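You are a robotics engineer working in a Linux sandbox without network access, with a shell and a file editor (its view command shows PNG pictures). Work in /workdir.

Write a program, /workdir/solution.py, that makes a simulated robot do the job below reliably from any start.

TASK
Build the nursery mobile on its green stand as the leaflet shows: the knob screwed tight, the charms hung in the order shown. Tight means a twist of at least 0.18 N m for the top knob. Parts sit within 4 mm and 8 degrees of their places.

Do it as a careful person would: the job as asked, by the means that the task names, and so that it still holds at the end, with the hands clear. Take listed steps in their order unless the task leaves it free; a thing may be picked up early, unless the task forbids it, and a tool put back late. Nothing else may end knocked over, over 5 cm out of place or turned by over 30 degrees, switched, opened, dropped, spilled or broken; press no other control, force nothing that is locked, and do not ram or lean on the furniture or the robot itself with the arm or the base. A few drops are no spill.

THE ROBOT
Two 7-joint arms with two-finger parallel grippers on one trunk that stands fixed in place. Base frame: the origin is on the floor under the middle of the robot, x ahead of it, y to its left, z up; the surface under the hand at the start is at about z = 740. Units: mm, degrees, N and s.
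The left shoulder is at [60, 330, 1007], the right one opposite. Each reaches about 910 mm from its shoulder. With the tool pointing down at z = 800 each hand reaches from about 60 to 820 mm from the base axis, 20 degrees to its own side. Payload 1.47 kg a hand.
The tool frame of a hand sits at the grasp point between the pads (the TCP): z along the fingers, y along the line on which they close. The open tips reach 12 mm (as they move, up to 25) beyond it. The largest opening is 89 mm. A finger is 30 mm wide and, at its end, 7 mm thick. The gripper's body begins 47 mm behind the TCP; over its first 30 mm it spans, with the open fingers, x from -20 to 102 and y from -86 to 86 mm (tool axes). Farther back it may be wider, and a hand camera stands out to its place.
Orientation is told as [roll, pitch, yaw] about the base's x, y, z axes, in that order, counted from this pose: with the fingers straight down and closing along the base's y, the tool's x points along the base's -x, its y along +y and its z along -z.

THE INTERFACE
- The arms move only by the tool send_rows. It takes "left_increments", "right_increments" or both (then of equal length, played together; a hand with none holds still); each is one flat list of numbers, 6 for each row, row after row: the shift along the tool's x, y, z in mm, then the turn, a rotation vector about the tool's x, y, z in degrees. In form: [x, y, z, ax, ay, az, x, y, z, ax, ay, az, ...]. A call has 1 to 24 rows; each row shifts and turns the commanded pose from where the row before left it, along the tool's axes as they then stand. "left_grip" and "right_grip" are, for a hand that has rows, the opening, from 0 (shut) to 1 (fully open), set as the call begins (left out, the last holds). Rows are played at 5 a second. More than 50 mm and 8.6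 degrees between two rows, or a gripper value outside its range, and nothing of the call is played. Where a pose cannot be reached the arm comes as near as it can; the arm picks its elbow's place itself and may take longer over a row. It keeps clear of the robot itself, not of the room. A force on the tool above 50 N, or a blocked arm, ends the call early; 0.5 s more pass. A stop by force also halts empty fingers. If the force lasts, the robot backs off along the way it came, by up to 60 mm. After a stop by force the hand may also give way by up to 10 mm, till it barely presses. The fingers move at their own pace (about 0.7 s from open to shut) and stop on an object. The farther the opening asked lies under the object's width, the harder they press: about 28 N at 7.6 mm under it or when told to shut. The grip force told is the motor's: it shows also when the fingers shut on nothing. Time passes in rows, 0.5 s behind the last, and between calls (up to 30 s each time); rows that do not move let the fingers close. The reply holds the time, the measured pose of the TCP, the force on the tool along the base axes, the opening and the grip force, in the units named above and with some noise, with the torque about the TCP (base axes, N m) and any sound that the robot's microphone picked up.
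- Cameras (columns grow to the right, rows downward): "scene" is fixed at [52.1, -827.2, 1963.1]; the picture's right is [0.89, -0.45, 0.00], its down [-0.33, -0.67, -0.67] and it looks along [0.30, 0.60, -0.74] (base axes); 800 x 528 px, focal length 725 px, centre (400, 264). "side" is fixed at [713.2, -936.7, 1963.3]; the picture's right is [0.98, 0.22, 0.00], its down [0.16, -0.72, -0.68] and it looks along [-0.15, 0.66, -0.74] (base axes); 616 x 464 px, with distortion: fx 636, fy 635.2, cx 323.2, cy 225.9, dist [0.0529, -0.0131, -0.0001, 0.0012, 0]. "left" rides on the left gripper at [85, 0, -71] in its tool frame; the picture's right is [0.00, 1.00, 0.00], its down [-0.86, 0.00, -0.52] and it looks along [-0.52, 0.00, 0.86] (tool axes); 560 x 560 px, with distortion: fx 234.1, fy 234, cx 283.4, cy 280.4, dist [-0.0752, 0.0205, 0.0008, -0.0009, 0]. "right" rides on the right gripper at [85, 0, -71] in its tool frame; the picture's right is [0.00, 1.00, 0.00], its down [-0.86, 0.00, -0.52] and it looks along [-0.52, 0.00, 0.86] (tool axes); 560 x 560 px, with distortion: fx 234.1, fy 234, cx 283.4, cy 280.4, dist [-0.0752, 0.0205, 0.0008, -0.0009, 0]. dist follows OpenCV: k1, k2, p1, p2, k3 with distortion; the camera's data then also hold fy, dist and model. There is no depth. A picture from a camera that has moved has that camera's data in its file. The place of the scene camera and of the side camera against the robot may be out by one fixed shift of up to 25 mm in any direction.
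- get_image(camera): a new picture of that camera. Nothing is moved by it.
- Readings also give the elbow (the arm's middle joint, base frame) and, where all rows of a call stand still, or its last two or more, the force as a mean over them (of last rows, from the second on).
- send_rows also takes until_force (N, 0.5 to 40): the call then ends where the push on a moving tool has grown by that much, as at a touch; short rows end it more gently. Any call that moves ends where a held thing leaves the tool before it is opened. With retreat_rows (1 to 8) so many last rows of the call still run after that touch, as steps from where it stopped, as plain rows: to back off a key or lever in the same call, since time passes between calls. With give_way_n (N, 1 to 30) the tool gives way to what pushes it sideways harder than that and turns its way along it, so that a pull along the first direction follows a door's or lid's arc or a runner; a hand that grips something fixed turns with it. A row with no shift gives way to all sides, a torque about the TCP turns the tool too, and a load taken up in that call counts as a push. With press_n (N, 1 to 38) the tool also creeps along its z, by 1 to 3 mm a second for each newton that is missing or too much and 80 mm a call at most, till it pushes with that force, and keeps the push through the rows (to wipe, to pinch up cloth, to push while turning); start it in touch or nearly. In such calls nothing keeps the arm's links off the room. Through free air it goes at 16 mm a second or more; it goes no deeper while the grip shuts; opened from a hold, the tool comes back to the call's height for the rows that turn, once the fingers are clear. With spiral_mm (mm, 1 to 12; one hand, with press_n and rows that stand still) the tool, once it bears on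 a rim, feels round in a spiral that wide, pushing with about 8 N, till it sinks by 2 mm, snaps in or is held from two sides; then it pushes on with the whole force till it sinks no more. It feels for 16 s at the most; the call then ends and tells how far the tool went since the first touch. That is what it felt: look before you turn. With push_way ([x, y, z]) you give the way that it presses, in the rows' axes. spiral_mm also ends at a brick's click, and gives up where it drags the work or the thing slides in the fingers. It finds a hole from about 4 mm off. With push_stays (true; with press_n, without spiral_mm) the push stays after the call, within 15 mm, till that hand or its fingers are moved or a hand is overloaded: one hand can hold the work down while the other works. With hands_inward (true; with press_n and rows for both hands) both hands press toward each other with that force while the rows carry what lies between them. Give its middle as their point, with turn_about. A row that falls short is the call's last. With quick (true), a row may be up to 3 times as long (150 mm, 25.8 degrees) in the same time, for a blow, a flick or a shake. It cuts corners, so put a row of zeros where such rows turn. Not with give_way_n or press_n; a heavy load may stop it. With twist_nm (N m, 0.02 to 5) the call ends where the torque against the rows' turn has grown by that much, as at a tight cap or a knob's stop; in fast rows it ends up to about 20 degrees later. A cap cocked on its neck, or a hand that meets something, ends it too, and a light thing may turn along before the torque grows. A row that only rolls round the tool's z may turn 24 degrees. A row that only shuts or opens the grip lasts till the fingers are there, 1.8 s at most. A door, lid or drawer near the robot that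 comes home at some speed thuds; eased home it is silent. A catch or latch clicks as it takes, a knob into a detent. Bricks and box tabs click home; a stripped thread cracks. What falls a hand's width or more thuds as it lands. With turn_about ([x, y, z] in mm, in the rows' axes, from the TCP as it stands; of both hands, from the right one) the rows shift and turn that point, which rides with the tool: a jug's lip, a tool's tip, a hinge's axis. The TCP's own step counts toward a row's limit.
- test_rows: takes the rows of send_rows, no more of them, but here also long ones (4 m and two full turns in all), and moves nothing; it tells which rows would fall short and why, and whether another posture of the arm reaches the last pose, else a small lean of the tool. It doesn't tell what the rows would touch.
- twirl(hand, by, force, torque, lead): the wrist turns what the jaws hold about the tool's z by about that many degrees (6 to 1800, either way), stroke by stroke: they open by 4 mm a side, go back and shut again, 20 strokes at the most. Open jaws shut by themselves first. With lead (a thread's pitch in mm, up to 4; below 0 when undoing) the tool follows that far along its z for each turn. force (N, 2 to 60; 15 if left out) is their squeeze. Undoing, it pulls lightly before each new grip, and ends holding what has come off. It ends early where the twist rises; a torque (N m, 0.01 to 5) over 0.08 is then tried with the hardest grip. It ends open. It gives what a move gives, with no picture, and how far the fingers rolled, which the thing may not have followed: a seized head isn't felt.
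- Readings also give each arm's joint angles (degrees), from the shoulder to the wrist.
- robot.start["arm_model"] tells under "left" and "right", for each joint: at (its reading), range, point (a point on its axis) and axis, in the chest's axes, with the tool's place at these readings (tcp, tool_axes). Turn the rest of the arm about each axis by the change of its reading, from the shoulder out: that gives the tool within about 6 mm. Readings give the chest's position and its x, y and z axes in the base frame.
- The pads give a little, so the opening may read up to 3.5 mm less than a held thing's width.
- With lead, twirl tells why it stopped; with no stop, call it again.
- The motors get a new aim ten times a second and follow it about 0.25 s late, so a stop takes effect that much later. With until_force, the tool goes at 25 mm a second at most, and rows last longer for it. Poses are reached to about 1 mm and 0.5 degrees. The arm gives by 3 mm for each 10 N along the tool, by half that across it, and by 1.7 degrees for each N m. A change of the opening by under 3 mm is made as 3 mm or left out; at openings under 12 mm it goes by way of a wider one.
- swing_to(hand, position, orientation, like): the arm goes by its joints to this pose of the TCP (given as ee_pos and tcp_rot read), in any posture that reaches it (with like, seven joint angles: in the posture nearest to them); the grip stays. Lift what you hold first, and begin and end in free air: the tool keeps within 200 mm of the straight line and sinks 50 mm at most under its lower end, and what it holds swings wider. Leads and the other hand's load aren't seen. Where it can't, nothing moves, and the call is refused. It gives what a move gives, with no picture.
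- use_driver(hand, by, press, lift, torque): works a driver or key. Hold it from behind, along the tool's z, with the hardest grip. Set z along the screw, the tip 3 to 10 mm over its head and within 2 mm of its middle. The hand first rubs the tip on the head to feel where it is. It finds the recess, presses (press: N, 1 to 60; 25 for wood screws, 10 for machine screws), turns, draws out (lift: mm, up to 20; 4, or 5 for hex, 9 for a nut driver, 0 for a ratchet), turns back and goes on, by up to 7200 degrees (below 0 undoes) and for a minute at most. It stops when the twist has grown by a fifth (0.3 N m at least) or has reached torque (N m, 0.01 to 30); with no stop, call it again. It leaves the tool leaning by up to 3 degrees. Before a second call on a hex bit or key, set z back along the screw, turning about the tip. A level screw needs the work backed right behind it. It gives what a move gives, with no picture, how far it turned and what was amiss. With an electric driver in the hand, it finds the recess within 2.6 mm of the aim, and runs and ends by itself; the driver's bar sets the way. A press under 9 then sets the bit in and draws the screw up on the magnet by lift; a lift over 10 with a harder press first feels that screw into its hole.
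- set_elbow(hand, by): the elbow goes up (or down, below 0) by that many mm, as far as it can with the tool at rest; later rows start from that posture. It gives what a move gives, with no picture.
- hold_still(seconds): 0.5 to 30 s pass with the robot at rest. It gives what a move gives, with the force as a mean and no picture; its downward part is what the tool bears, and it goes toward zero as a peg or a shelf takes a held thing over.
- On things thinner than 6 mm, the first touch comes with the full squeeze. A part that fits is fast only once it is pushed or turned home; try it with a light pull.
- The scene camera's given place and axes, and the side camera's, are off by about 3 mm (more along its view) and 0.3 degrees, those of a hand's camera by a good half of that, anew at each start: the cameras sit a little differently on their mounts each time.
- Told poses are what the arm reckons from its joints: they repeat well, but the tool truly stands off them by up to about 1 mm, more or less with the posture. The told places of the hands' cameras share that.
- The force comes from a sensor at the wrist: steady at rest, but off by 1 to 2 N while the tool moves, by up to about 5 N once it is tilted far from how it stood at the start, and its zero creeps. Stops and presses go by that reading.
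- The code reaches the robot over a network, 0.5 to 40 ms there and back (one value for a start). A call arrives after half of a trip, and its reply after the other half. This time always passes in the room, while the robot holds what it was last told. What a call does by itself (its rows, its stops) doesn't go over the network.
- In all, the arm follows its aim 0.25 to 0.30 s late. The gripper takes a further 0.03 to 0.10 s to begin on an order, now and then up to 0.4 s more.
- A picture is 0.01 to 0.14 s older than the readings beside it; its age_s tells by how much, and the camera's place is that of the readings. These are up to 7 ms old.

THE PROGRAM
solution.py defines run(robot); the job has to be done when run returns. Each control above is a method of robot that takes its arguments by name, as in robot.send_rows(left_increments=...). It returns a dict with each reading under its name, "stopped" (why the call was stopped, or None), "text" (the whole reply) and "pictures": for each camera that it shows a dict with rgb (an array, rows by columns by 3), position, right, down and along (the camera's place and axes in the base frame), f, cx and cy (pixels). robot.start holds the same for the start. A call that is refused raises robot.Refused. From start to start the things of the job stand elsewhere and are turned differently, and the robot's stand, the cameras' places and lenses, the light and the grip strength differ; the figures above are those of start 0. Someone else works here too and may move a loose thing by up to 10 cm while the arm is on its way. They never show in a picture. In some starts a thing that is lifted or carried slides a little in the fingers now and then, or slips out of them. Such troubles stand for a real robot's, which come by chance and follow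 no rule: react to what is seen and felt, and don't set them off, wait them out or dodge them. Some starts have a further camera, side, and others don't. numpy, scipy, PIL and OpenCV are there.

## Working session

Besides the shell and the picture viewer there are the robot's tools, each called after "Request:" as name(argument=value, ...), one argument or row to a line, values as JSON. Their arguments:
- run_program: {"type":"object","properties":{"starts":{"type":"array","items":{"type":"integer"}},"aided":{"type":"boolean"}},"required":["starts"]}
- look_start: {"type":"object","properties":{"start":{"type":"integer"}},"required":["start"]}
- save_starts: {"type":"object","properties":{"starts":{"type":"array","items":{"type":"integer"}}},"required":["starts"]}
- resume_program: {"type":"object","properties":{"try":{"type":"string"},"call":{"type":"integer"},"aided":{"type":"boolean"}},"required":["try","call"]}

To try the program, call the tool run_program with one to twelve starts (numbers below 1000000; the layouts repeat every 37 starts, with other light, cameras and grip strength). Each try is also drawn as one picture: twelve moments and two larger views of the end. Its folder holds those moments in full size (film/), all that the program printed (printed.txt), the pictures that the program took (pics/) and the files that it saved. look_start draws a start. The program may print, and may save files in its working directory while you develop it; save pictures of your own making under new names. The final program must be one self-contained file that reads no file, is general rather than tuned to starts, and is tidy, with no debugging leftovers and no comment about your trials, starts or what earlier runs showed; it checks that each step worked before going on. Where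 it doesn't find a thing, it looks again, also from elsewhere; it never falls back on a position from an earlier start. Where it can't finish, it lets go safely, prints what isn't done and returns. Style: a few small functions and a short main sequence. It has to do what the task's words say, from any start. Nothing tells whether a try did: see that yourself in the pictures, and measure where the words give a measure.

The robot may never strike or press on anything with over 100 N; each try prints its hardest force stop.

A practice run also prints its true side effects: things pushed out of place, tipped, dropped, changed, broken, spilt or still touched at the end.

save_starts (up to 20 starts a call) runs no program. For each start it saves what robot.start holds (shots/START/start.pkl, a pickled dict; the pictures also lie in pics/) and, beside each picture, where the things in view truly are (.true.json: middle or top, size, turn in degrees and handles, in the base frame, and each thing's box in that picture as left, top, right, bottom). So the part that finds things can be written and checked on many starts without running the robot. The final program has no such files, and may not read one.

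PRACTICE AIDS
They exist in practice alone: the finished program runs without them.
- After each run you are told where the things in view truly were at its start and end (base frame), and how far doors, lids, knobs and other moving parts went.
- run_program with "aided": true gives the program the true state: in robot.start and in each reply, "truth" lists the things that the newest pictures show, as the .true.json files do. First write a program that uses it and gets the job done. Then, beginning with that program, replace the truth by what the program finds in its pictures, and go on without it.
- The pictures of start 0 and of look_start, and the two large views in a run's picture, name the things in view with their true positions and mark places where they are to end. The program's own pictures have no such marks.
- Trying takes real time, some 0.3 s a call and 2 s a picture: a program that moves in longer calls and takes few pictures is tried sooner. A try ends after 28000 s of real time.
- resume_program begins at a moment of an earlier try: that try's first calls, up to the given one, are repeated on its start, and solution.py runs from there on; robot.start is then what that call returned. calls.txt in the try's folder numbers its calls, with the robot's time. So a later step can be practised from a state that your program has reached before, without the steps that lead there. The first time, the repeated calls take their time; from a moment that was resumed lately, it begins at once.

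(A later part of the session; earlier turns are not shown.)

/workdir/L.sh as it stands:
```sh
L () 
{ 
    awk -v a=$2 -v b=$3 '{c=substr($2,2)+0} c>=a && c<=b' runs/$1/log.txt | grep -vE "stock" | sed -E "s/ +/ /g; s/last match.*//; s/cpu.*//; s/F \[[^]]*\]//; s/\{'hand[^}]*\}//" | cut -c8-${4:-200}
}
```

```bash
cd /workdir && cat dev/p5_bench.py
```

```text
# ---------------------------------------------------------------- the bench

Grip = namedtuple('Grip', 'width x floor headings leans')    # floor: the height of the pads' lowest corner
Handle = namedtuple('Handle', 'solid axis headings')         # where a part may be pinched; headings count from its axis
ROUND, SQUARE, ACROSS = range(0, 360, 30), range(0, 360, 90), (0, 180)
FLAT, LOOSE, HANGING = np.array([[8, 8, 0, 0, 0, 8], [4, 4, 1.5, 3, 3, 5], [4, 4, 0.3, 3, 3, 8]])    # doubts about a pose
SURE, LIKELY = 0.62, 0.5                                      # the scores that make a match, anywhere and where expected
KNOB_RESTS = [frame(), frame(pitch=180), *(frame(yaw=yaw, pitch=121) for yaw in ROUND)]
RACKED, HUNG = 865.0, 920.0                                   # the heights of a charm in its rack and on the mobile


def turned(height, yaws):
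    return [frame(z=height, yaw=yaw) for yaw in yaws]


class Thing:
    """Something on the table: how it looks, how it is laid out, how it is gripped and where it is.

    Turned by flip, it looks nearly the same.
    """

    def __init__(self, name, shape, colour='', rests=(), grip=None, handles=(), flip=np.eye(4)):
        self.name, self.shape, self.colour, self.rests = name, shape, colour, rests
        self.grip, self.handles, self.flip = grip, handles, flip
        self.pose = self.last_seen = self.lay = None
        self.handled = self.mounted = False
        self.shut_in, self.misses = 0, []    # how often no hand could get at it, and the tool poses that failed to grip it

    def middle(self):
        return apply(self.pose, self.shape.solids[0].mean(0))

    def hangs_at(self, height):
        return self.name in CHARMS and abs(self.pose[2, 3] - height) < 6 and tilt_of(self.pose) < 12

    def grasps(self):
        """The grasps with which the part can be mounted."""
        width, x, floor, headings, leans = self.grip
        return [Grasp(pads_at(frame(x, 0, floor, heading), width, lean), width, width + 22, True, True)
                for heading, lean in product(headings, leans)]

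    def chords(self, pose):
        """The (middle, width, exact) of lines across the handles whose two ends face each other."""
        for (solid, axis, headings), roll in product(self.handles, (0, -30, 30)):
            points = apply(pose, solid)
            for heading in headings:
                middle = frame(*points.mean(0), bearing(pose[:3, axis]) + heading, 0, roll)
                along, across, _ = apply(inv(middle), points).T
                ends = [along[abs(across - y) < 0.7] for y in (across.min(), across.max())]
                first, last, width = max(map(min, ends)), min(map(max, ends)), round(np.ptp(across))
                if width <= 66 and first - last < width / 7:
                    yield middle @ frame((first + last) / 2, across.min() + width / 2), width, headings is ACROSS and roll == 0

    def pinches(self, pose, others=(), aside=0, skew=0):
        """The grasps by which the part can be picked up as it lies among other things, if need be aside or askew."""
        own = [(self.shape, pose)]
        for (middle, width, exact), lean in product(self.chords(pose), (0, 20, 40, 55, -15, -28)):
            middle, width, exact = middle @ frame(aside, yaw=skew), width + abs(skew) // 3, exact and not (aside or skew)
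            place = max((pads_at(middle @ frame(lean / 7.5 + slide, 0, -7), width, lean) for slide in (0, 3, -3)),
                        key=lambda place: round(gap(fingers_only(width + 8), place, own)))
            room = min(min(bottom(fingers, place) - TABLE, gap(fingers, place, others))
                       for fingers in (fingers_only(width), fingers_only(width + 15)))
            place = raised(place, max(0, 2.5 - room))
            if room > -4 and gap(gripper(width + 4), place, own) > 0.5:
                yield Grasp(inv(pose) @ place, width, width + 15, False, exact)


def kit():
    """The stand, the hub, the knob, the arms and the charms."""
    stand = Thing('stand', STAND, 'green wood', turned(TABLE, [0]), Grip(26, 0, 128, ROUND, (0, 15, 30, 45)))
    hub = Thing('hub', HUB, 'white', turned(TABLE, range(0, 90, 10)), Grip(56, 0, 5, SQUARE, (0, 15, 30)),
                [Handle(HUB.solids[0], axis, ACROSS) for axis in range(3)], frame(z=22, roll=180))
    knob = Thing('knob', KNOB, 'white', turned(TABLE, [0]), Grip(28, 0, 9.5, ROUND, (0, 15, 30)),
                 [Handle(KNOB.solids[0], 2, ACROSS)])
    bars = box((-7, 7), (-6, 6), (0, 8)), ARM.solids[0], box((88, 104), (-12, 12), (0, 8))
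    arms = [Thing('arm', ARM, 'green', turned(770, range(-60, 61, 6)), Grip(12, 41.5, -6, [0], (0, 10, 20, 30)),
                  [Handle(bar, 0, ACROSS) for bar in bars], frame(z=8, roll=180)) for _ in range(4)]
    charms = [Thing(name, shape, name, (), Grip(16, 0, 4.5, [0], (15, 25, 35, 45)),
                    [Handle(lathe((1.5, -42), (1.5, 0)), 2, ACROSS), Handle(BEAD.solids[0], 2, ACROSS),
                     Handle(np.vstack(shape.solids[2:]), 2, ROUND)], frame(yaw=180))
              for name, shape in CHARMS.items()]
    return stand, hub, knob, arms, charms


class Bench:
    """The two hands and what is known of the things on the table."""

    def __init__(self, robot):
        self.left, self.right = self.hands = Hand(robot, 'left'), Hand(robot, 'right')
        self.stand, self.hub, self.knob, self.arms, self.charms = kit()
        self.leaflet = Thing('leaflet', LEAFLET, 'white', turned(TABLE, range(-20, 21, 4)))
        self.rack, self.board, self.wall = Thing('rack', RACK), Thing('board', BOARD), Thing('wall', WALL)
        self.parts = [self.hub, *self.arms, self.knob, *self.charms]
        self.things = [self.stand, *self.parts, self.leaflet, self.rack, self.board, self.wall]
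        self.area = self.site = None
        self.tight = False

    def around(self, *left_out):
        """The (shape, pose) pairs of all other things whose place is known."""
        return [(t.shape, t.pose) for t in self.things if t.pose is not None and t not in left_out]

    def covers(self, thing):
        """What may hide a thing; the board only lies under things."""
        return self.around(thing, self.board)

    def other(self, hand):
        return self.right if hand is self.left else self.left

    def holder(self, part):
        return next((hand for hand in self.hands if hand.load is part), None)

    def park(self, hand):
        """Takes a hand out of the other's way; a load stays over the table."""
        rest = tool(540, 420 * hand.sign, 1100) if hand.load else tool(330, 450 * hand.sign, 1100)
        if distance(hand.pose, rest) > 30:
            hand.travel(rest)

    def wake(self):
        """Brings both hands over the table, elbows up, and calibrates their cameras, unless that is done."""
        if all(hand.wood is not None for hand in self.hands):
            return
        for hand in self.hands if self.left.pose[1, 3] < 150 else self.hands[::-1]:
            hand.grip(89)
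            hand.swing(tool(510, 330 * hand.sign, 1090, 0, 15))
        for hand in self.hands:
            for y in (330, 250, 400):
                hand.travel(tool(620, y * hand.sign, 1090, 0, 50))
                if hand.calibrate():
                    break

    def survey(self):
        """Pictures of the whole table, each part of it from two sides."""
        views = []
        for hand, ys in ((self.right, [-330]), (self.left, [380, 70])):
            for y, (x, lean) in product(ys, ((620, 50), (510, 15))):
                hand.travel(tool(x, y, 1090, 0, lean))
                views.append(hand.look())
            self.park(hand)
        return views

    def look_around(self, spot):
        """Nearer pictures of one spot of the table, from as many sides as a hand can get to."""
        hand = min(self.hands, key=lambda h: norm(spot - h.shoulder) + 200 * bool(h.load))
        self.park(self.other(hand))
        views = []
        for side in range(45, 360, 90):
            x, y, _ = apply(frame(*spot, hand.azimuth(frame(*spot)) + side), (130, 0, 0))
            pose = hand.cleared(frame(x, min(y, self.area[3] - 120), 0, hand.azimuth(frame(x, y))) @ tool(-64, 0, 1030, 0, 15))
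            if hand.effort(pose) < 1 and gap(gripper(89), pose, self.around()) > 10:
                hand.travel(pose)
                views.append(hand.look())
        return views

    def find(self, views, thing, count=2, cell=2.5, area=None):
        """The matches of a thing, laid out as it should be, that are apart from each other; the best first."""
        covers = self.covers(thing)
        found = []
        for view in views:
            for guess in guesses(view, thing.shape, thing.colour.replace(' wood', ''), thing.rests,
                                 area or self.area, covers, count, cell):
                score, pose = match([view], thing.shape, thing.colour, guess, [4 * cell, 4 * cell, 0, 0, 0, 10],
                                    covers=covers, spread=1.6 * cell)
                core = apply(pose, thing.shape.core)
                found.append((score * np.any([v.coloured(core, thing.colour, covers) for v in views], 0).mean(), pose))
        return apart(found, thing.shape)

    def place(self, views, thing, least=SURE, **search):
        """Sets a thing's pose if it is seen laid out as it should be, and tells whether it is."""
        found = self.find(views, thing, **search)
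        thing.pose = found[0][1] if found and found[0][0] > least else None
        return thing.pose is not None

    def search(self, views, part, area, count, hints=()):
        """The matches of a part that may lie any way at all; the best first."""
        alike = [(t.shape, t.pose) for t in self.things
                 if t.pose is not None and (part.colour in t.colour or t is self.leaflet)]
        poses = tumbled_guesses(colour_field(views, part.colour, alike, area), part.shape, area, count)
        if part is self.knob and poses:
            spot = apply(poses[0], KNOB.core.mean(0))
            poses += [self.stand.pose @ KNOB_START, *(laid(KNOB, turn, spot) for turn in KNOB_RESTS)]

        def trial(guess):
            score, pose = match(views, part.shape, part.colour, guess, [4, 4, 4, 8, 8, 8], covers=self.covers(part))
            return score * (bottom(part.shape, pose) > TABLE - 5), pose

        found = apart(map(trial, [*poses, *hints]), part.shape)
        return apart(found + [trial(pose @ part.flip) for _, pose in found[:1]], part.shape)

    def locate(self, part, views=()):
        """Finds a part that has fallen or been laid down: roughly in these views, then from near."""
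        part.pose, part.handled = None, True
        rough = [pose for score, pose in self.search(views, part, self.area, 20)[:2] if score > 0.3] if views else []
        spots = [apply(pose, part.shape.core.mean(0)) for pose in rough] + [part.last_seen] * (part.last_seen is not None)
        for spot in spots:
            area = max(spot[0] - 250, self.area[0] - 20), spot[0] + 250, spot[1] - 250, spot[1] + 250
            near = self.look_around(spot)
            found = self.search(near, part, area, 30, rough) if len(near) > 1 else []
            if found and found[0][0] > LIKELY + 0.05:
                return self.bring_to_rest(part, found[0][1])
        raise Trouble(f'the {part.name} is not to be seen')

    def bring_to_rest(self, part, pose):
        """Gives a part the likeliest pose that looks like the one found."""
        pose = squared(pose) if part in self.arms else level(pose) if tilt_of(pose) < 6 else pose
        sunk = TABLE - bottom(part.shape, pose)
        part.pose = raised(pose, sunk) if sunk > -3 else pose
        upturned = part is self.hub and tilt_of(pose) > 90    # its sockets go right through
        if upturned or part.hangs_at(RACKED) and norm(turn_between(pose, self.rack.pose)) > 90:
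            part.pose = part.pose @ part.flip
        part.last_seen = part.middle()

    def find_table(self, views):
        """The table's front edge, the wall at its left end, and the leaflet."""
        xs, ys = np.arange(250.0, 900, 5), np.arange(-600.0, 900, 5)
        wood = np.any([v.coloured(box(xs, ys, [TABLE]), 'wood') for v in views], 0).reshape(len(xs), -1)
        front, left = xs[wood.sum(1) > 0.4 * wood.sum(1).max()][0], ys[wood.sum(0) > 20][-1]
        self.area, self.wall.pose = (front, 900, -600, left), frame(0, left, TABLE)
        if not self.place(views, self.leaflet, 0.3, count=1, cell=5, area=(650, 950, 0, left)):
            raise Trouble('the leaflet is not to be seen')

    def find_mobile(self, views):
        """The stand, and with it whatever is mounted on it."""
        mounted = [(part, part.pose) for part in self.parts if part.mounted]
        for part, _ in mounted:
            part.pose = None
        seen = self.place(views, self.stand, 0.45)
        for part, pose in mounted:
            part.pose = pose
        if not seen:
            raise Trouble('the stand is not to be seen')
        if mounted:
            starts = turned(890, yaw_of(self.hub.pose) + np.arange(-42, 43, 6))
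            self.move_mobile(max((match([view], HUB, 'white green', frame(*self.stand.pose[:2, 3]) @ start, [2, 2, 0, 0, 0, 4])
                                  for view in views for start in starts), key=itemgetter(0))[1])
        for arm in self.arms:
            if arm.mounted and not self.knob.mounted:
                arm.mounted = colour_share(views, apply(arm.pose, ARM.core), 'green', self.covers(arm)) > 0.5

    def move_mobile(self, hub):
        """Takes the stand and all that is mounted along with a new pose of the hub."""
        change = level(hub) @ inv(level(self.hub.pose))
        for part in self.parts:
            if part.mounted:
                part.pose = change @ part.pose
        self.hub.pose, self.stand.pose = hub, at_height(level(hub), TABLE)

    def find_arms(self, views, arms):
        """The arms on their board, which lies under them."""
        found = [pose for score, pose in self.find(views, arms[0], count=6) if score > SURE][:len(arms)]
        for arm, pose in zip(arms, found):
            arm.pose = pose
        if len(found) == 4 or found and self.board.pose is None:
            middle = np.mean(found, 0) @ frame(56.5)
            self.board.pose = frame(*middle[:2, 3], TABLE, yaw_of(middle))

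    def find_charms(self, views, charms):
        """The full rack by its row of beads, and the charms in its slots by their colours."""
        row = Thing('row of charms', BEAD_ROW, ' '.join(CHARMS), turned(RACKED, range(-45, 46, 3)))
        if len(charms) == len(SLOTS) and self.place(views, row):
            self.rack.pose = row.pose
        if self.rack.pose is None:
            raise Trouble('the rack is not to be seen')
        for charm in charms:
            share, pose = max(((colour_share(views, apply(slot, BEAD.core), charm.colour, ()), slot)
                               for slot in (self.rack.pose @ frame(y=y) for y in SLOTS)), key=itemgetter(0))
            charm.pose = pose if share > 0.4 else None

    def forget(self, *things):
        """Forgets where these things and the loose parts are; returns the latter."""
        loose = [part for part in self.parts if not part.mounted and not self.holder(part)]
        for thing in (*things, *loose):
            thing.pose = None
        return loose

    def take_stock(self):
        """Looks over the table and finds everything anew."""
        views = self.survey()
        self.forget(self.stand, self.leaflet)
        self.find_table(views)
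        self.find_mobile(views)
        loose = self.forget()
        self.find_charms(views, [charm for charm in self.charms if not charm.handled])
        if arms := [arm for arm in self.arms if not arm.handled]:
            self.find_arms(views, arms)
        for part in (self.knob, self.hub):
            if not part.handled:
                self.place(views, part)
        for part in loose:
            if part.pose is None:
                self.locate(part, views)
        if self.knob in loose:    # on its stud it may have caught the thread, and must not be pulled at
            self.knob.mounted = distance(self.knob.pose, self.stand.pose @ KNOB_START) < 8 and tilt_of(self.knob.pose) < 10

    def sees(self, views, thing, doubt=FLAT, axes=np.eye(3)):
        """Refines a thing's pose from these views; tells whether it is seen where it should be."""
        shape = BEAD if thing.hangs_at(RACKED) else thing.shape
        if shape in (STAND, KNOB, BEAD) and tilt_of(thing.pose) < 10:
            doubt = doubt * (1, 1, 1, 1, 1, 0)
        steps = np.diag(np.where(doubt > 10, doubt, np.minimum(doubt, 4)))
        changes = [np.zeros(6)] + [sign * step for step in steps if step.any() for sign in (1, -1)]
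        score, pose = best_of((match(views, shape, thing.colour, nudged(thing.pose, change, axes), doubt, axes,
                                     self.covers(thing), spread=5) for change in changes), 0.88)
        if score > LIKELY and thing is self.hub and thing.mounted:
            self.move_mobile(pose)
        elif score > LIKELY:
            thing.pose = pose
        return score > LIKELY

    def spots(self, hand, pose, thing, doubt):
        """Looks for a thing where it should be, from more sides if one look leaves doubt."""
        return (self.sees([hand.look_at(pose, thing.middle(), self.covers(thing))], thing, doubt)
                or self.sees(self.look_around(thing.middle()), thing, doubt))

    def sight(self, views, thing, *doubts):
        if not self.sees(views, thing, *doubts):
            raise Trouble(f'the {thing.name} is not where it should be')
```

```bash
cd /workdir && cat dev/p7_steps.py
```

```text
# ---------------------------------------------------------------- handling

def check_load(hand):
    """Measures how the part sits in the fingers; returns how far it has slid in them."""
    part, view = hand.load, hand.look(at_load=True)
    guess = view.tool @ hand.held
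    axes = frame(yaw=heading_of(view.tool))[:3, :3]
    doubt = [3, 0.4, 1 if part.name in CHARMS else 3, 1, 4, 1]
    starts = (nudged(guess, np.array([0, 0, -slide, 0, pitch, 0]), axes) for pitch in (0, 7, -7) for slide in (0, 4, 8, 12, 16))
    fits = (fit([view], part.shape, start, doubt, axes, spread=6) for start in starts)
    score, pose = best_of(((support - distance(pose, guess) / 60, pose) for support, pose in fits), 0.85)
    if score > 0.45:
        hand.held = inv(view.tool) @ pose
    return norm(apply(view.tool @ hand.held - guess, part.shape.skin), axis=1).max()


def close_on(hand, part, grasp):
    """Brings the open fingers round a part, or onto what it lies on, and shuts them."""
    goal = part.pose @ grasp.pose
    hand.feel(goal + (hand.pose - goal) * 15 / distance(hand.pose, goal), within=0.6)
    if not hand.move(goal, pace=2.5, until_force=4.5):
        if distance(hand.pose, goal) > 7:
            raise Trouble(f'the {hand.side} hand met something at the {part.name}')
        goal = raised(goal, hand.pose[2, 3] - goal[2, 3] + 1)
    hand.settle(goal, 0.5)
    hand.grip(0)
    if hand.opening < 1 or grasp.exact and abs(hand.opening - grasp.width) > 5:
        raise Trouble(f'the fingers did not close on the {part.name}')
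    hand.load, hand.grasp, hand.held = part, grasp._replace(width=hand.opening), inv(hand.pose) @ part.pose
    hand.held[1, 3] = inv(grasp.pose)[1, 3]
    part.lay, part.pose = np.eye(4) if grasp.proper else part.pose, None


def way_out(bench, part, way):
    """The first poses of a part that is picked up; the stand and a charm on the mobile stay where they are."""
    if part.hangs_at(RACKED):
        depth = 34 + apply(inv(bench.rack.pose), part.pose[:3, 3])[0].clip(0, 8)
        return [raised(part.pose, 8), frame(*bench.rack.pose[:3, 0] * -depth) @ raised(part.pose, 8)]
    return [] if part.shape is STAND or part.hangs_at(HUNG) else [frame(*way) @ part.pose]


def pick(bench, part, hand, grasp):
    """Looks at a loose part, from far and from near, and picks it up; one that catches is left there."""
    bench.park(bench.other(hand))
    hand.grip(grasp.opening)
    if not part.handled and not bench.spots(hand, part.pose @ grasp.pose, part, FLAT):
        raise Trouble(f'the {part.name} is not where it was')
    bench.park(bench.other(hand))
    way, part.handled = access(bench, hand, part, grasp)[1], True
    door, near = frame(*way) @ part.pose @ grasp.pose, frame(*way / norm(way) * (65 if part is bench.stand else 34))
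    hand.travel(hand.above(door))
    if way[:2].any():
        hand.feel(door)
    try:
        hand.feel(near @ part.pose @ grasp.pose)
        bench.sight([hand.look()], part)
        hand.settle(near @ part.pose @ grasp.pose, 1.0)
        poses = way_out(bench, part, way)
        close_on(hand, part, grasp)
        for pose in poses:
            hand.feel(pose @ inv(hand.held), force=5, within=2)
    except Trouble:
        if part.pose is not None:
            part.misses.append(part.pose @ grasp.pose)
        hand.load = None
        hand.grip(grasp.opening)
        if hand.pose[2, 3] < door[2, 3]:
            hand.move(door, pace=10, until_force=6)
        raise


def hand_over(bench, giver, grasp):
    """Holds the load up between the hands, where the other one takes it with this grasp."""
    part, taker = giver.load, bench.other(giver)
    taker.grip(grasp.opening)
    pose = meeting([(giver, giver.grasp), (taker, grasp)])[1]
    before = grasp.pose @ frame(z=-130)
    pose = raised(pose, -min(0, giver.headroom(pose @ inv(giver.held)), taker.headroom(pose @ before)))
    giver.travel(pose @ inv(giver.held))
    taker.travel(pose @ before)
    taker.feel(pose @ grasp.pose @ frame(z=-60))
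    giver.settle(pose @ inv(giver.held), 1.0)
    views = [hand.look(at_load=True) for hand in (giver, taker)]
    for view, other in zip(views, (taker, giver)):
        view.near.append((gripper(round(other.opening)), other.pose))
    doubt = np.array([3, 3, 3, 4, 4, 4])
    doubt[3 + part.handles[0].axis] = 15
    part.pose = giver.pose @ giver.held
    try:
        bench.sight(views, part, doubt, part.pose[:3, :3])
        taker.settle(part.pose @ grasp.pose @ frame(z=-50), 1.0)
        close_on(taker, part, grasp)
    except Trouble:
        taker.load, giver.grasp = None, giver.grasp._replace(exact=False)
        taker.grip(grasp.opening)
        taker.move(taker.pose @ frame(z=-100))
        raise
    finally:
        part.pose = None
    giver.load = None
    giver.grip(giver.grasp.opening)
    giver.move(giver.pose @ frame(z=-100), pace=15)
    bench.park(giver)


def lower(hand, goal, beyond=2.5, force=3.5):
    """Lowers the load to a pose until it bears; returns how far above that pose it stands."""
    hand.move(raised(goal, -beyond) @ inv(hand.held), pace=2, until_force=force)
    return (hand.pose @ hand.held)[2, 3] - goal[2, 3]


def release(hand, mounted=True):
    part, hand.load = hand.load, None
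    part.pose, part.mounted = hand.pose @ hand.held, mounted
    part.last_seen = part.middle()
    hand.grip(hand.grasp.opening - 4)
    hand.move(raised(hand.pose, 40), pace=10)


def lay_down(bench, hand):
    """Lays the load on a free spot of the table; returns it."""
    part, place = hand.load, free_spot(bench, hand)
    hand.travel(hand.above(place @ inv(hand.held)))
    hand.feel(raised(place, 50) @ inv(hand.held))
    lower(hand, place, beyond=6)
    release(hand, mounted=False)
    return part


def take(bench, part, goals):
    """Gets a part into a hand, with nothing in the other one; returns the hand."""
    for hand in bench.hands:
        if hand.load not in (None, part):
            bench.locate(lay_down(bench, hand))
    if not bench.holder(part):
        pick(bench, part, *plan_pick(bench, part, goals))
    return bench.holder(part)


def fetch(bench, part, goals):
    """Gets a part into a hand that can mount it at one of the goals; returns the hand and that goal."""
    for _ in range(4):
        hand = take(bench, part, goals)
        cost, goal = nearest_goal(hand, part, hand.grasp, goals)
        if cost < 3:
            return hand, goal
        cost, grasp = passing(bench, hand, part, hand.grasp, goals)
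        if cost < 3 and hand.grasp.exact:
            hand_over(bench, hand, grasp)
        else:
            bench.locate(lay_down(bench, hand))
    raise Trouble(f'no hand can bring the {part.name} to its place')


def push_home(hand, goal, over):
    """Eases a load that has stuck on its way into its seat."""
    if lower(hand, goal, force=8) > max(over / 4, 4):
        hand.send(np.zeros((5, 6)), press_n=7, spiral_mm=3, push_way=(-hand.pose[2, :3]).tolist())
    if hand.load.shape is ARM and check_load(hand) > 9:
        hand.grasp = hand.grasp._replace(proper=False, exact=False)
        raise Trouble('the arm has turned in the fingers')
    if (hand.pose @ hand.held)[2, 3] - goal[2, 3] > max(over / 3, 4):
        raise Trouble(f'the {hand.load.name} does not go into its seat')


def seat(hand, goal, over):
    """Sets the load, from over mm higher, into its seat; it is pushed only once it has found the hole."""
    sides = (30, -30) if hand.load.shape is ARM else [0]    # where no other arm is seen behind an arm
    aside = min((goal @ frame(0, y, over + 14) for y in sides), key=lambda p: hand.effort(hand.above(p @ inv(hand.held))))
    hand.travel(hand.above(aside @ inv(hand.held)))
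    check_load(hand)
    for place in (goal @ frame(*shift) for shift in [(0, 0), *circle(1.5, count=6)]):
        hand.feel(aside @ inv(hand.held))
        check_load(hand)
        hand.feel(raised(place, over + 10) @ inv(hand.held))
        hand.settle(raised(place, over + 3) @ inv(hand.held), 0.3)
        if (height := lower(hand, place)) < max(over - 2.2, 4):
            break
        hand.move(raised(hand.pose, 10), pace=5)
    else:
        raise Trouble(f'the {hand.load.name} does not find its seat')
    if height > 4:
        push_home(hand, place, over)


def confirm(bench, hand, part, doubt=LOOSE):
    """Checks that a part has stayed where it was put."""
    if not bench.spots(hand, hand.pose, part, doubt):
        part.mounted &= part is bench.knob    # a knob whose thread has caught must not be pulled at
        raise Trouble(f'the {part.name} has not stayed in its place')


# ---------------------------------------------------------------- the steps

ATTEMPTS = 10    # how often the table is looked over anew, with no further part mounted, before the job is given up


def set_stand(bench):
    """Step 1: the stand, moved only if the mobile cannot be built where it is."""
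    stand, bench.site = bench.stand, choose_site(bench)
    for part in in_the_way(bench, bench.site):
        bench.locate(lay_down(bench, take(bench, part, [part.pose])))
    if distance(bench.site, stand.pose) > 1:
        start = stand.pose
        hand, goal = fetch(bench, stand, [frame(*bench.site[:3, 3], yaw_of(start))])
        passed = [goal + share * (start - goal) for share in np.linspace(0, 1, 12)]
        lift = 12 if min(gap(STAND, pose, bench.around()) for pose in passed) > 10 else 55
        hand.move(raised(hand.pose, lift + 5), pace=8)
        hand.move(raised(goal, lift) @ inv(hand.held), pace=20)
        check_load(hand)
        hand.move(raised(goal, -8) @ inv(hand.held), pace=3, until_force=9)
        release(hand, mounted=False)
        stand.pose = frame(*stand.pose[:2, 3], TABLE)
        confirm(bench, hand, stand)
    stand.pose = frame(*stand.pose[:3, 3], yaw_of(bench.site))


def fit_hub(bench):
    """Step 2: the hub onto the post."""
    hub, stand = bench.hub, bench.stand
    hand, goal = fetch(bench, hub, [stand.pose @ HUB_SEAT @ frame(yaw=yaw) for yaw in SQUARE])
    views = [hand.look_at(goal @ inv(hand.held), goal[:3, 3])]
    bench.sight(views, stand)
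    stand.pose = fit(views, POST, stand.pose, [1.5, 1.5, 0, 0, 0, 0])[1]
    seat(hand, frame(*(stand.pose @ HUB_SEAT)[:3, 3], yaw_of(goal)), 39)
    release(hand)
    hub.pose = stand.pose @ HUB_SEAT
    confirm(bench, hand, hub)


def arm_in(bench, socket):
    return next((arm for arm in bench.arms if arm.mounted and distance(arm.pose @ HOOK, socket @ HOOK) < 60), None)


def fit_arm(bench):
    """Step 3: the loose arm nearest to the post into the free socket farthest from the board."""
    hub = bench.hub
    arm = min((a for a in bench.arms if not a.mounted),
              key=lambda a: 0 if a.pose is None else distance(a.pose @ frame(41.5), hub.pose))
    free = [k for k, socket in enumerate(sockets(hub.pose)) if arm_in(bench, socket) is None]
    k = max(free, key=lambda k: distance(sockets(hub.pose)[k], bench.board.pose))
    hand, goal = fetch(bench, arm, [sockets(hub.pose)[k]])
    bench.sight([hand.look_at(goal @ inv(hand.held), hub.middle())], hub, LOOSE)
    seat(hand, sockets(hub.pose)[k], 18)
    release(hand)
    confirm(bench, hand, arm)


def start_knob(bench):
    """Step 4: the knob onto the stud, turned until its thread holds."""
    knob, stand = bench.knob, bench.stand
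    hand, goal = fetch(bench, knob, [stand.pose @ KNOB_START @ frame(yaw=yaw) for yaw in ROUND])
    bench.sight([hand.look_at(goal @ inv(hand.held), bench.hub.middle())], bench.hub, LOOSE)
    seat(hand, frame(*bench.hub.pose[:2, 3], goal[2, 3], yaw_of(goal) + 70 - hand.twist(goal @ inv(hand.held))), 3)
    start = hand.pose @ hand.held
    hand.move(*(start @ frame(z=-0.5 - turn / 240, yaw=-turn) @ inv(hand.held) for turn in range(7, 141, 7)))
    if hand.move(raised(hand.pose, 12), pace=0.7, until_force=3.5):
        raise Trouble('the thread of the knob has not caught')
    release(hand)
    confirm(bench, hand, knob)


def tighten_knob(bench):
    """Step 4, continued: the knob screwed down until the wrist feels the torque."""
    knob = bench.knob

    def upright(hand):
        return pads_at(frame(*knob.pose[:3, 3], hand.azimuth(knob.pose)) @ frame(z=knob.grip.floor), knob.grip.width, 0)

    hand = min(bench.hands, key=lambda h: h.effort(h.above(upright(h))))
    bench.park(bench.other(hand))
    hand.grip(knob.grip.width + 22)
    hand.travel(hand.above(upright(hand)))
    bench.sight([hand.look()], knob, LOOSE)
    hand.feel(upright(hand), within=0.4)
    for _ in range(6):
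        hand.call(hand.robot.twirl, hand=hand.side, by=720, torque=0.26, lead=1.5)
        if hand.stopped:
            break
    tight = 'torque asked' in (hand.stopped or '')
    hand.grip(knob.grip.width + 22)
    hand.move(raised(hand.pose, 40), pace=10)
    knob.pose = bench.stand.pose @ KNOB_SEAT
    confirm(bench, hand, knob)
    if not tight:
        raise Trouble('the knob is not tight')
    bench.tight = True


def arm_for(bench, charm):
    return arm_in(bench, socket_for(bench.hub.pose, charm))


def measure_arms(bench, views, charms):
    """Measures the hub, clamped level by the knob, and from it the arms of these charms."""
    bench.hub.pose = at_height(level(bench.hub.pose), 890)
    bench.sight(views, bench.hub)
    for charm in charms:
        arm = arm_for(bench, charm)
        arm.pose = socket_for(bench.hub.pose, charm)
        bench.sight(views, arm, np.array([0.3, 0.3, 0, 0, 0, 3]))


def hangs_true(bench, charm, angle):
    """Whether a charm, as last seen, is at its place and turned from it by less than the angle."""
    place = hook(arm_for(bench, charm).pose, charm)
    return distance(charm.pose, place) < 3 and norm(turn_between(charm.pose, place)) < angle


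def thread_in(bench, hand, charm):
    """Brings a charm down past the end of its arm and slides its stem into the fork."""
    arm = arm_for(bench, charm)
    measure_arms(bench, [hand.look_at(hook(arm.pose, charm, 35) @ inv(hand.held), apply(arm.pose, (50, 0, 8)))], [charm])
    hand.travel(hand.above(beside(arm.pose, charm) @ inv(hand.held)))
    hand.feel(raised(beside(arm.pose, charm), 17) @ inv(hand.held))
    check_load(hand)
    hand.feel(raised(hook(arm.pose, charm, 28), 17) @ inv(hand.held), within=0.5)
    try:
        hand.feel(raised(hook(arm.pose, charm), 17) @ inv(hand.held), force=3.5, within=0.6)
    except Trouble:
        hand.move(*(raised(place, 17) @ inv(hand.held) for place in (hook(arm.pose, charm, 30), beside(arm.pose, charm))), pace=5)
        raise


def hang_charm(bench, charm):
    """Step 5: a charm into the fork of its arm; one that already hangs there is only set straight."""
    arm = arm_for(bench, charm)
    goal = hook(arm.pose, charm)
    if charm.pose is not None and charm.name != 'moon':    # the others' two faces are alike
        charm.pose = min(charm.pose, charm.pose @ charm.flip, key=lambda pose: norm(turn_between(pose, goal)))
    if charm.pose is not None and charm.hangs_at(HUNG) and distance(charm.pose, goal) < 22:
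        hand, _ = fetch(bench, charm, [goal])
        hand.feel(raised(hand.pose, 6))
        hand.feel(raised(goal, 6) @ inv(hand.held), force=3.5, within=0.6)
    else:
        hand, _ = fetch(bench, charm, [beside(arm.pose, charm)])
        thread_in(bench, hand, charm)
    lower(hand, hook(arm.pose, charm), beyond=6)
    release(hand)
    charm.pose = hook(arm.pose, charm)
    confirm(bench, hand, charm, HANGING)


def hang_charms(bench):
    """Step 5 for the charms that are left: first one in hand, last those that were out of reach."""
    for charm in sorted(bench.charms, key=lambda c: (not bench.holder(c), c.shut_in)):
        for _ in range(3):
            if not charm.mounted:
                hang_charm(bench, charm)
                charm.mounted = hangs_true(bench, charm, 4.5)
        charm.mounted = True


def inspect(bench):
    """Looks at the mobile from all sides and tells if it is right; a charm out of its place counts as not hung."""
    views = bench.look_around(bench.hub.middle())
    measure_arms(bench, views, bench.charms)
    for charm in bench.charms:
        charm.pose, charm.mounted = at_height(charm.pose, HUNG), False
        bench.sight(views, charm, HANGING)
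        charm.mounted = hangs_true(bench, charm, 6)
    return all(charm.mounted for charm in bench.charms)


def build(bench):
    """The leaflet's steps that are still to do, in their order."""
    if not bench.hub.mounted:
        set_stand(bench)
        fit_hub(bench)
    while not all(arm.mounted for arm in bench.arms):
        fit_arm(bench)
    if not bench.knob.mounted:
        start_knob(bench)
    if not bench.tight:
        tighten_knob(bench)
    for _ in range(2):
        hang_charms(bench)
        if inspect(bench):
            return
    raise Trouble('a charm is out of its place')


def back_off(bench):
    """Takes both hands gently out of the work; a load that is caught there is let go."""
    for hand in bench.hands:
        for _ in range(3):
            with suppress(Trouble):
                if hand.headroom(hand.pose) < -3:
                    if not hand.load:
                        hand.grip(hand.opening + 12)
                    if not hand.move(hand.above(hand.pose), pace=10, until_force=6 + 10 * (hand.load is bench.stand)):
                        hand.load = None
                        continue
                bench.park(hand)
                break


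def finish(bench):
    """Lays down what is still held, parks the hands and tells what is not done."""
    for hand in bench.hands:
        with suppress(Trouble):
            if hand.load:
                lay_down(bench, hand)
    back_off(bench)
    for part in bench.parts:
        if not part.mounted:
            print(f'not done: the {part.name} is not in its place')
    if not bench.tight:
        print('not done: the knob is not tight')


def run(robot):
    bench, failures = Bench(robot), Counter()
    while ATTEMPTS not in failures.values():
        try:
            bench.wake()
            bench.take_stock()
            build(bench)
            break
        except Trouble as trouble:
            print(trouble)
            failures[sum(part.mounted for part in bench.parts)] += 1
            back_off(bench)
    finish(bench)
```

```bash
cd /workdir && . ./L.sh && cat runs/039_start69/printed.txt | head -30 && grep -nE "slipped|met something|not where|FIXTURE|drop" runs/039_start69/log.txt | cut -c1-160 | head -30; cat dev/x_hard.py
```

```text
the knob has slipped out of the fingers
the knob is not where it should be
FIXTURE heart
the heart is not where it should be
the left hand met something at the heart
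the heart has slipped out of the fingers
the heart is not to be seen
the heart is not to be seen
the heart is not to be seen
the heart is not to be seen
the heart is not to be seen
the heart is not to be seen
not done: the heart is not in its place
not done: the moon is not in its place
not done: the cloud is not in its place
not done: the star is not in its place
14:  81.8 c48 TROUBLE #9 ('the knob has slipped out of the fingers',) ['lay_down', 'travel', 'move', 'send'] last match 0.80
95: 588.0 c378 TROUBLE #63 ('the knob is not where it should be',) ['fetch', 'fetch', 'hand_over', 'sight'] last match 0.24
126: 969.0 c539 TROUBLE #84 ('FIXTURE heart',) ['build', 'hang_charms', 'hang_charm', 'fetch'] last match 0.97
133:1045.9 c585 TROUBLE #95 ('the heart is not where it should be',) ['fetch', 'take', 'pick', 'sight'] last match 0.41
146:1165.7 c657 TROUBLE #108 ('the left hand met something at the heart',) ['fetch', 'fetch', 'hand_over', 'close_on'] last match 0.60
149:1184.3 c671 TROUBLE #110 ('the heart has slipped out of the fingers',) ['park', 'travel', 'move', 'send'] last match 0.60
152:1186.0 c673 TROUBLE #110 ('the right arm met something on its way',) ['back_off', 'park', 'travel'] last match 0.60

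_fetch = fetch; _done = set(); _rng = np.random.default_rng()
def fetch(bench, part, goals):
    hand, goal = _fetch(bench, part, goals)
    if part not in _done and part.name in CHARMS:
        _done.add(part)
        if _rng.random() < 0.6:
            hand.move(raised(hand.pose, _rng.uniform(10, 90)) @ frame(pitch=_rng.uniform(-14, 5), yaw=_rng.uniform(-20, 20)), pace=10)
        else:
            at = level(bench.hub.pose) @ frame(yaw=_rng.choice([-135, -45, 135])) @ frame(_rng.uniform(75, 100))
            p = frame(*at[:2, 3], 950, yaw_of(goal)) @ inv(hand.held)
            hand.travel(hand.above(p), within=40); hand.move(p, pace=10, until_force=4)
        part.last_seen = hand.pose[:3, 3]; hand.load = None; hand.grip(36); hand.grip(0)
        raise Trouble(f'FIXTURE {part.name}')
    return hand, goal
_pinches = Thing.pinches
def _p(self, pose, others=(), aside=0, skew=0):
    if aside or skew: _log('  TIER3', self.name, aside, skew)
    return _pinches(self, pose, others, aside, skew)
Thing.pinches = _p
```

```bash
cd /workdir && . ./L.sh && L 039_start52 392 410 230
```

```text
c395 grip left w 49.2 of 49 at [ 495.1 -155.9 780. -14.6 -54.9 -179.5] ROUGH
c396 LAYDOWN heart [ 650.6 -218.3 747.9 144.7 -84. -84.1]
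c399 set_elbow left  [ 617.3 -150.8 998.6]  w 48.7 J [ 19 29 24 98 -11 8 -2] 
c401 set_elbow left  [ 673.3 -151.2 992.6]  w 48.7 J [ 28 37 12 83 53 15 -71] 
c405 send_rows left {'until_force': 3.5} [ 685.2 -150.6 786.5]  w 48.5 J [ 12 68 45 72 67 -6 -115] stopped in row 5 (left hand): the arm was blocked (forearm on something outside); the comm
c405 lower 19.4
```

```bash
cd /workdir && . ./L.sh && L 039_start69 600 680 230; echo; grep -A3 -B1 "c405 send" runs/039_start52/log.txt | cut -c1-500; cat runs/039_start52/printed.txt; L 039_start52 405 440 200
```

```text
c614 search heart 6 views 0.70 [ 687. -140. 752.]
c625 search heart 4 views 0.89 [ 686. -141. 754.] 0.28 [ 656. -184. 852.]
c625 LOCATE #105 heart [ 685.8 -140.8 753.7 -14. 0.6 -113.7]
c625 plan heart [ 685.8 -140.8 753.7 -14. 0.6 -113.7] right PINCH lean 0 twist 59 
c632 refit #106 heart score 0.65 [ 685.5 -141.7 753.7 -14. 0.6 -113.7] d [-0.1 0.4 -0.9 0. 0.1 0. ]
c639 grip right w 15.6 of 16 at [ 687.7 -133.8 768.2 75.9 0.2 179.8] exact
c640 HANDOVER right begins
c644 set_elbow right  [ 608.9 -64.2 1042.9]  w 15.6 J [-11 14 33 99 21 52 -56] 
c653 refit #108 heart score 0.83 [ 557.8 -9.2 1062.8 -24.7 13. -51.3] d [ 0.4 -0.9 0.3 0.2 0.3 0.9]
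c657 send_rows left {'until_force': 4.5} [ 562.8 25.6 1092.7]  w 37.6 J [ 14 3 4 108 56 55 -12] stopped in row 5 (left hand): the force on the tool changed by as much as was asked (hand 
c657 TROUBLE #108 ('the left hand met something at the heart',) ['fetch', 'fetch', 'hand_over', 'close_on'] 
c671 send_rows right {} [ 541.4 -419.8 1099.4]  w 0.0 J [-36 3 26 92 -1 85 -10] stopped in row 4 (right hand): the held thing left the tool; the commanded pose is now the
c671 SOUND ['heard: thud']
c671 TROUBLE #110 ('the heart has slipped out of the fingers',) ['park', 'travel', 'move', 'send'] 
c672 send_rows right {} [ 504.7 -425.8 1099.6]  w 0.0 J [-37 -5 24 100 2 84 -14] stopped in row 2 (right hand): the held thing left the tool; the commanded pose is now the
c672 SOUND ['heard: thud']
c673 TROUBLE #110 ('the right arm met something on its way',) ['back_off', 'park', 'travel'] 

FIXTURE heart
FIXTURE moon
the moon has slipped out of the fingers
FIXTURE cloud
FIXTURE star
no hand can get at the star
the star is not to be seen
no hand can get at the star
no hand can get at the star
no hand can get at the star
no hand can get at the star
no hand can get at the star
no hand can get at the star
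no hand can get at the star
not done: the star is not in its place
c405 send_rows left {'until_force': 3.5} [ 685.2 -150.6 786.5]  w 48.5 J [ 12 68 45 72 67 -6 -115] stopped in row 5 (left hand): the arm was blocked (forearm on something outside); the comm
c405 lower 19.4
c413 set_elbow left  [ 348.4 419.8 1094.1]  w 60.5 J [ -7 -35 -8 127 -4 87 -18] 
c427 search heart 4 views 0.87 [ 665. -217. 750.] 0.00 [ 703. -159. 820.]
c427 LOCATE #66 heart [ 664.8 -217.4 747.8 -154.1 87.4 -41.7]
c427 plan heart [ 664.8 -217.4 747.8 -154.1 87.4 -41.7] right PINCH lean 0 twist 55 
c433 refit #67 heart score 0.85 [ 664.6 -218.3 747.8 -154.4 87.4 -41.7] d [ 0. 0.2 0.9 -0. 0. 0.3]
```

```bash
cd /workdir && cat dev/dbg.py; sed -n 665,676p runs/039_start69/calls.txt | cut -c1-400; sed -n 400,408p runs/039_start52/calls.txt | cut -c1-400
```

```text
# ================= development logging (not part of the final program)
import pickle as _pk, traceback as _tb, time as _tm, sys as _sys
np.set_printoptions(suppress=True, precision=1, linewidth=200)
_L = open('log.txt', 'w'); _shots = []; _S = dict(t=0, n=0, truth={}, bench=None, calls=0)
def _log(*a): print('%6.1f c%d' % (_S['t'], _S['calls']), *a, file=_L, flush=True)
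def _show(p): return np.r_[p[:3, 3], Rotation.from_matrix(p[:3, :3]).as_euler('xyz', degrees=True)[::-1]]
class _Robot:
    def __init__(s, r): s.r = r; s.start = r.start; s.Refused = r.Refused; s.truth(r.start)
    def truth(s, rep):
        t = rep.get('truth')
        if isinstance(t, dict): t = t.get('things', t)
        if t: _S['truth'] = t
    def __getattr__(s, name):
        def call(**k):
            rep = getattr(s.r, name)(**k); _S['calls'] += 1
            _S['t'] = rep.get('time_s', _S['t']); s.truth(rep)
            if name == 'get_image':
                b = _S['bench']; h = b.left if k['camera'] == 'left' else b.right
                _shots.append(dict(pic=rep['pictures'][k['camera']], opening=h.opening, offset=h.offset, wood=h.wood, truth=rep.get('truth'), side=h.side,
                                   things=[(t.name, None if t.pose is None else t.pose.copy(), t.mounted) for t in b.things], load=h.load and h.load.name, held=None if h.held is None else h.held.copy()))
                return rep
            side = k.get('hand') or ('left' if 'left_increments' in k else 'right')
            opts = {a: v for a, v in k.items() if not a.endswith('increments')}
            if rep.get('stopped') or name != 'send_rows' or 'press_n' in k or VERBOSE:
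                _log('   ', name, side, opts if name != 'swing_to' else '', np.array(rep[side + '_ee_pos']), 'F', rep[side + '_contact_force'], 'w', rep[side + '_gripper_width'], 'J', np.round(rep[side + '_joint angles']).astype(int), (rep.get('stopped') or '')[:90],
                     *[l for l in rep['text'].split('\n') if 'first touch' in l])
            if rep['left_elbow'][1] > 480 and side == 'left': _log('    ELBOW', name, rep['left_elbow'], np.round(rep['left_joint angles']).astype(int), rep['left_ee_pos'], [f.name for f in _tb.extract_stack()[:-2] if f.name[0] != '_' and f.name not in ('g', 'run', '<module>')][-6:])
            _S['elbow'] = max(_S.get('elbow', 0), rep['left_elbow'][1])
            if 'short' in rep['text']: _log('    SHORT', side, np.array(rep[side + '_ee_pos']), np.round(rep[side + '_joint angles']).astype(int), [l[:160] for l in rep['text'].split('\n') if 'short' in l])
            if 'sound' in rep['text'] or 'heard' in rep['text']: _log('    SOUND', [l[:160] for l in rep['text'].split('\n') if 'sound' in l or 'heard' in l])
            return rep
        return call
VERBOSE = False
def _wrap(owner, name, after):
    f = owner[name] if isinstance(owner, dict) else getattr(owner, name)
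    def g(*a, **k):
        before = after(a, k, None, None)
        r = f(*a, **k); after(a, k, r, before or True); return r
    if isinstance(owner, dict): owner[name] = g
    else: setattr(owner, name, g)
def _a_fit(a, k, r, b):
    if b is not None: _S['fit'] = r
def _a_best(a, k, r, b):
    if b is not None: _S['best'] = r
def _a_match(a, k, r, b):
    if b is not None: _S['match'] = r
def _a_refit(a, k, r, b):
    if b is None: return [a[2].pose.copy()]
    _log('  refit #%d' % (len(_shots) - 1), a[2].name, 'score %.2f' % _S['best'][0], _show(_S['best'][1]), 'd', _show(inv(b[0]) @ _S['best'][1]))
def _a_load(a, k, r, b):
    if b is None: return [a[0].held.copy()]
    _log('  load #%d' % (len(_shots) - 1), a[0].load.name, 'w', a[0].opening, 'sup %.2f' % _S['best'][0], 'd', _show(inv(b[0]) @ a[0].held))
def _a_plan(a, k, r, b):
    if b is None: return [_tm.process_time()]
    _log(' plan', a[1].name, _show(a[1].pose), r[0].side, 'proper' if r[1].proper else 'PINCH', 'lean %.0f twist %.0f cpu %.1f' % (lean_of(a[1].pose @ r[1].pose), r[0].twist(a[1].pose @ r[1].pose), _tm.process_time() - b[0]))
def _a_locate(a, k, r, b):
    if b is not None: _log(' LOCATE #%d' % (len(_shots) - 1), a[1].name, _show(a[1].pose))
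def _a_search(a, k, r, b):
    if b is not None: _log('  search', a[2].name, len(a[1]), 'views', *['%.2f %s' % (s, np.round(p[:3, 3])) for s, p in r[:2]])
def _a_over(a, k, r, b):
    _log(' HANDOVER', a[1].side, 'begins' if b is None else 'done')
def _a_spot(a, k, r, b):
    if b is not None: _log(' LAYDOWN', a[1].load.name, _show(r))
def _a_close(a, k, r, b):
    if b is not None: _log('  grip', a[0].side, 'w', a[0].opening, 'of', a[2].width, 'at', _show(a[0].pose), 'exact' if a[2].exact else 'ROUGH')
def _a_site(a, k, r, b):
    if b is not None: _log(' site', _show(r)[:4], 'cost %.1f' % site_cost(a[0], r), 'front', a[0].area[0])
def _a_lower(a, k, r, b):
    if b is not None: _log('  lower %.1f' % r)
def _a_stock(a, k, r, b):
    if b is not None: _log(' stock', *['%s %s' % (t.name, np.round(_show(t.pose)[:4]).astype(int)) for t in a[0].things if t.pose is not None])
def _a_init(a, k, r, b): _S['bench'] = a[0]
def _a_cal(a, k, r, b):
    if b is not None: _log('  calibrate', a[0].side, a[0].offset, '%.2f' % _S['fit'][0])
def _a_trouble(a, k, r, b):
    if b is not None and "did not close" in a[1]: _log("  OPENINGS", _S["bench"].left.opening, _S["bench"].right.opening)
    if b is not None: _log('TROUBLE #%d' % (len(_shots) - 1), a[1:], [f.name for f in _tb.extract_stack()[:-2] if f.name[0] != '_' and f.name not in ('g', 'run', '<module>')][-4:], 'last match %.2f' % _S.get('match', [0])[0])
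_g = globals()
for _o, _n, _f in ((_g, 'fit', _a_fit), (_g, 'match', _a_match), (_g, 'best_of', _a_best), (Bench, 'sees', _a_refit), (_g, 'check_load', _a_load), (_g, 'plan_pick', _a_plan), (Bench, 'locate', _a_locate), (Bench, 'search', _a_search), (_g, 'hand_over', _a_over), (_g, 'free_spot', _a_spot), (_g, 'close_on', _a_close), (_g, 'choose_site', _a_site), (_g, 'lower', _a_lower),
                   (Bench, '__init__', _a_init), (Bench, 'take_stock', _a_stock), (Hand, 'calibrate', _a_cal), (Trouble, '__init__', _a_trouble)): _wrap(_o, _n, _f)
_run = run
def run(robot):
    t0 = _tm.process_time()
    try:
        _run(_Robot(robot)); _log('END')
    except Exception:
        _log('EXC', _tb.format_exc()[-700:]); print(_tb.format_exc()[-150:])
    finally:
        _log('cpu %.0f s, %d pictures, elbow y %.0f' % (_tm.process_time() - t0, len(_shots), _S['elbow']))
        for s in _shots: s['pic'] = dict(s['pic'], rgb=cv2.imencode('.jpg', s['pic']['rgb'], [cv2.IMWRITE_JPEG_QUALITY, 98, cv2.IMWRITE_JPEG_SAMPLING_FACTOR, cv2.IMWRITE_JPEG_SAMPLING_FACTOR_444])[1])
        _pk.dump(_shots, open('shots.pkl', 'wb'))
665 1177.5 s send_rows
666 1179.8 s send_rows
667 1180.9 s send_rows
668 1181.0 s get_image
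669 1182.6 s send_rows
670 1182.6 s get_image
671 1184.3 s send_rows
672 1185.2 s send_rows
673 1186.0 s send_rows
674 1187.5 s send_rows
675 1188.5 s send_rows
676 1190.5 s send_rows
400 710.9 s send_rows
401 712.6 s set_elbow
402 720.4 s send_rows
403 722.0 s send_rows
404 727.3 s send_rows
405 729.4 s send_rows
406 730.4 s send_rows
407 731.8 s send_rows
408 733.8 s send_rows
```

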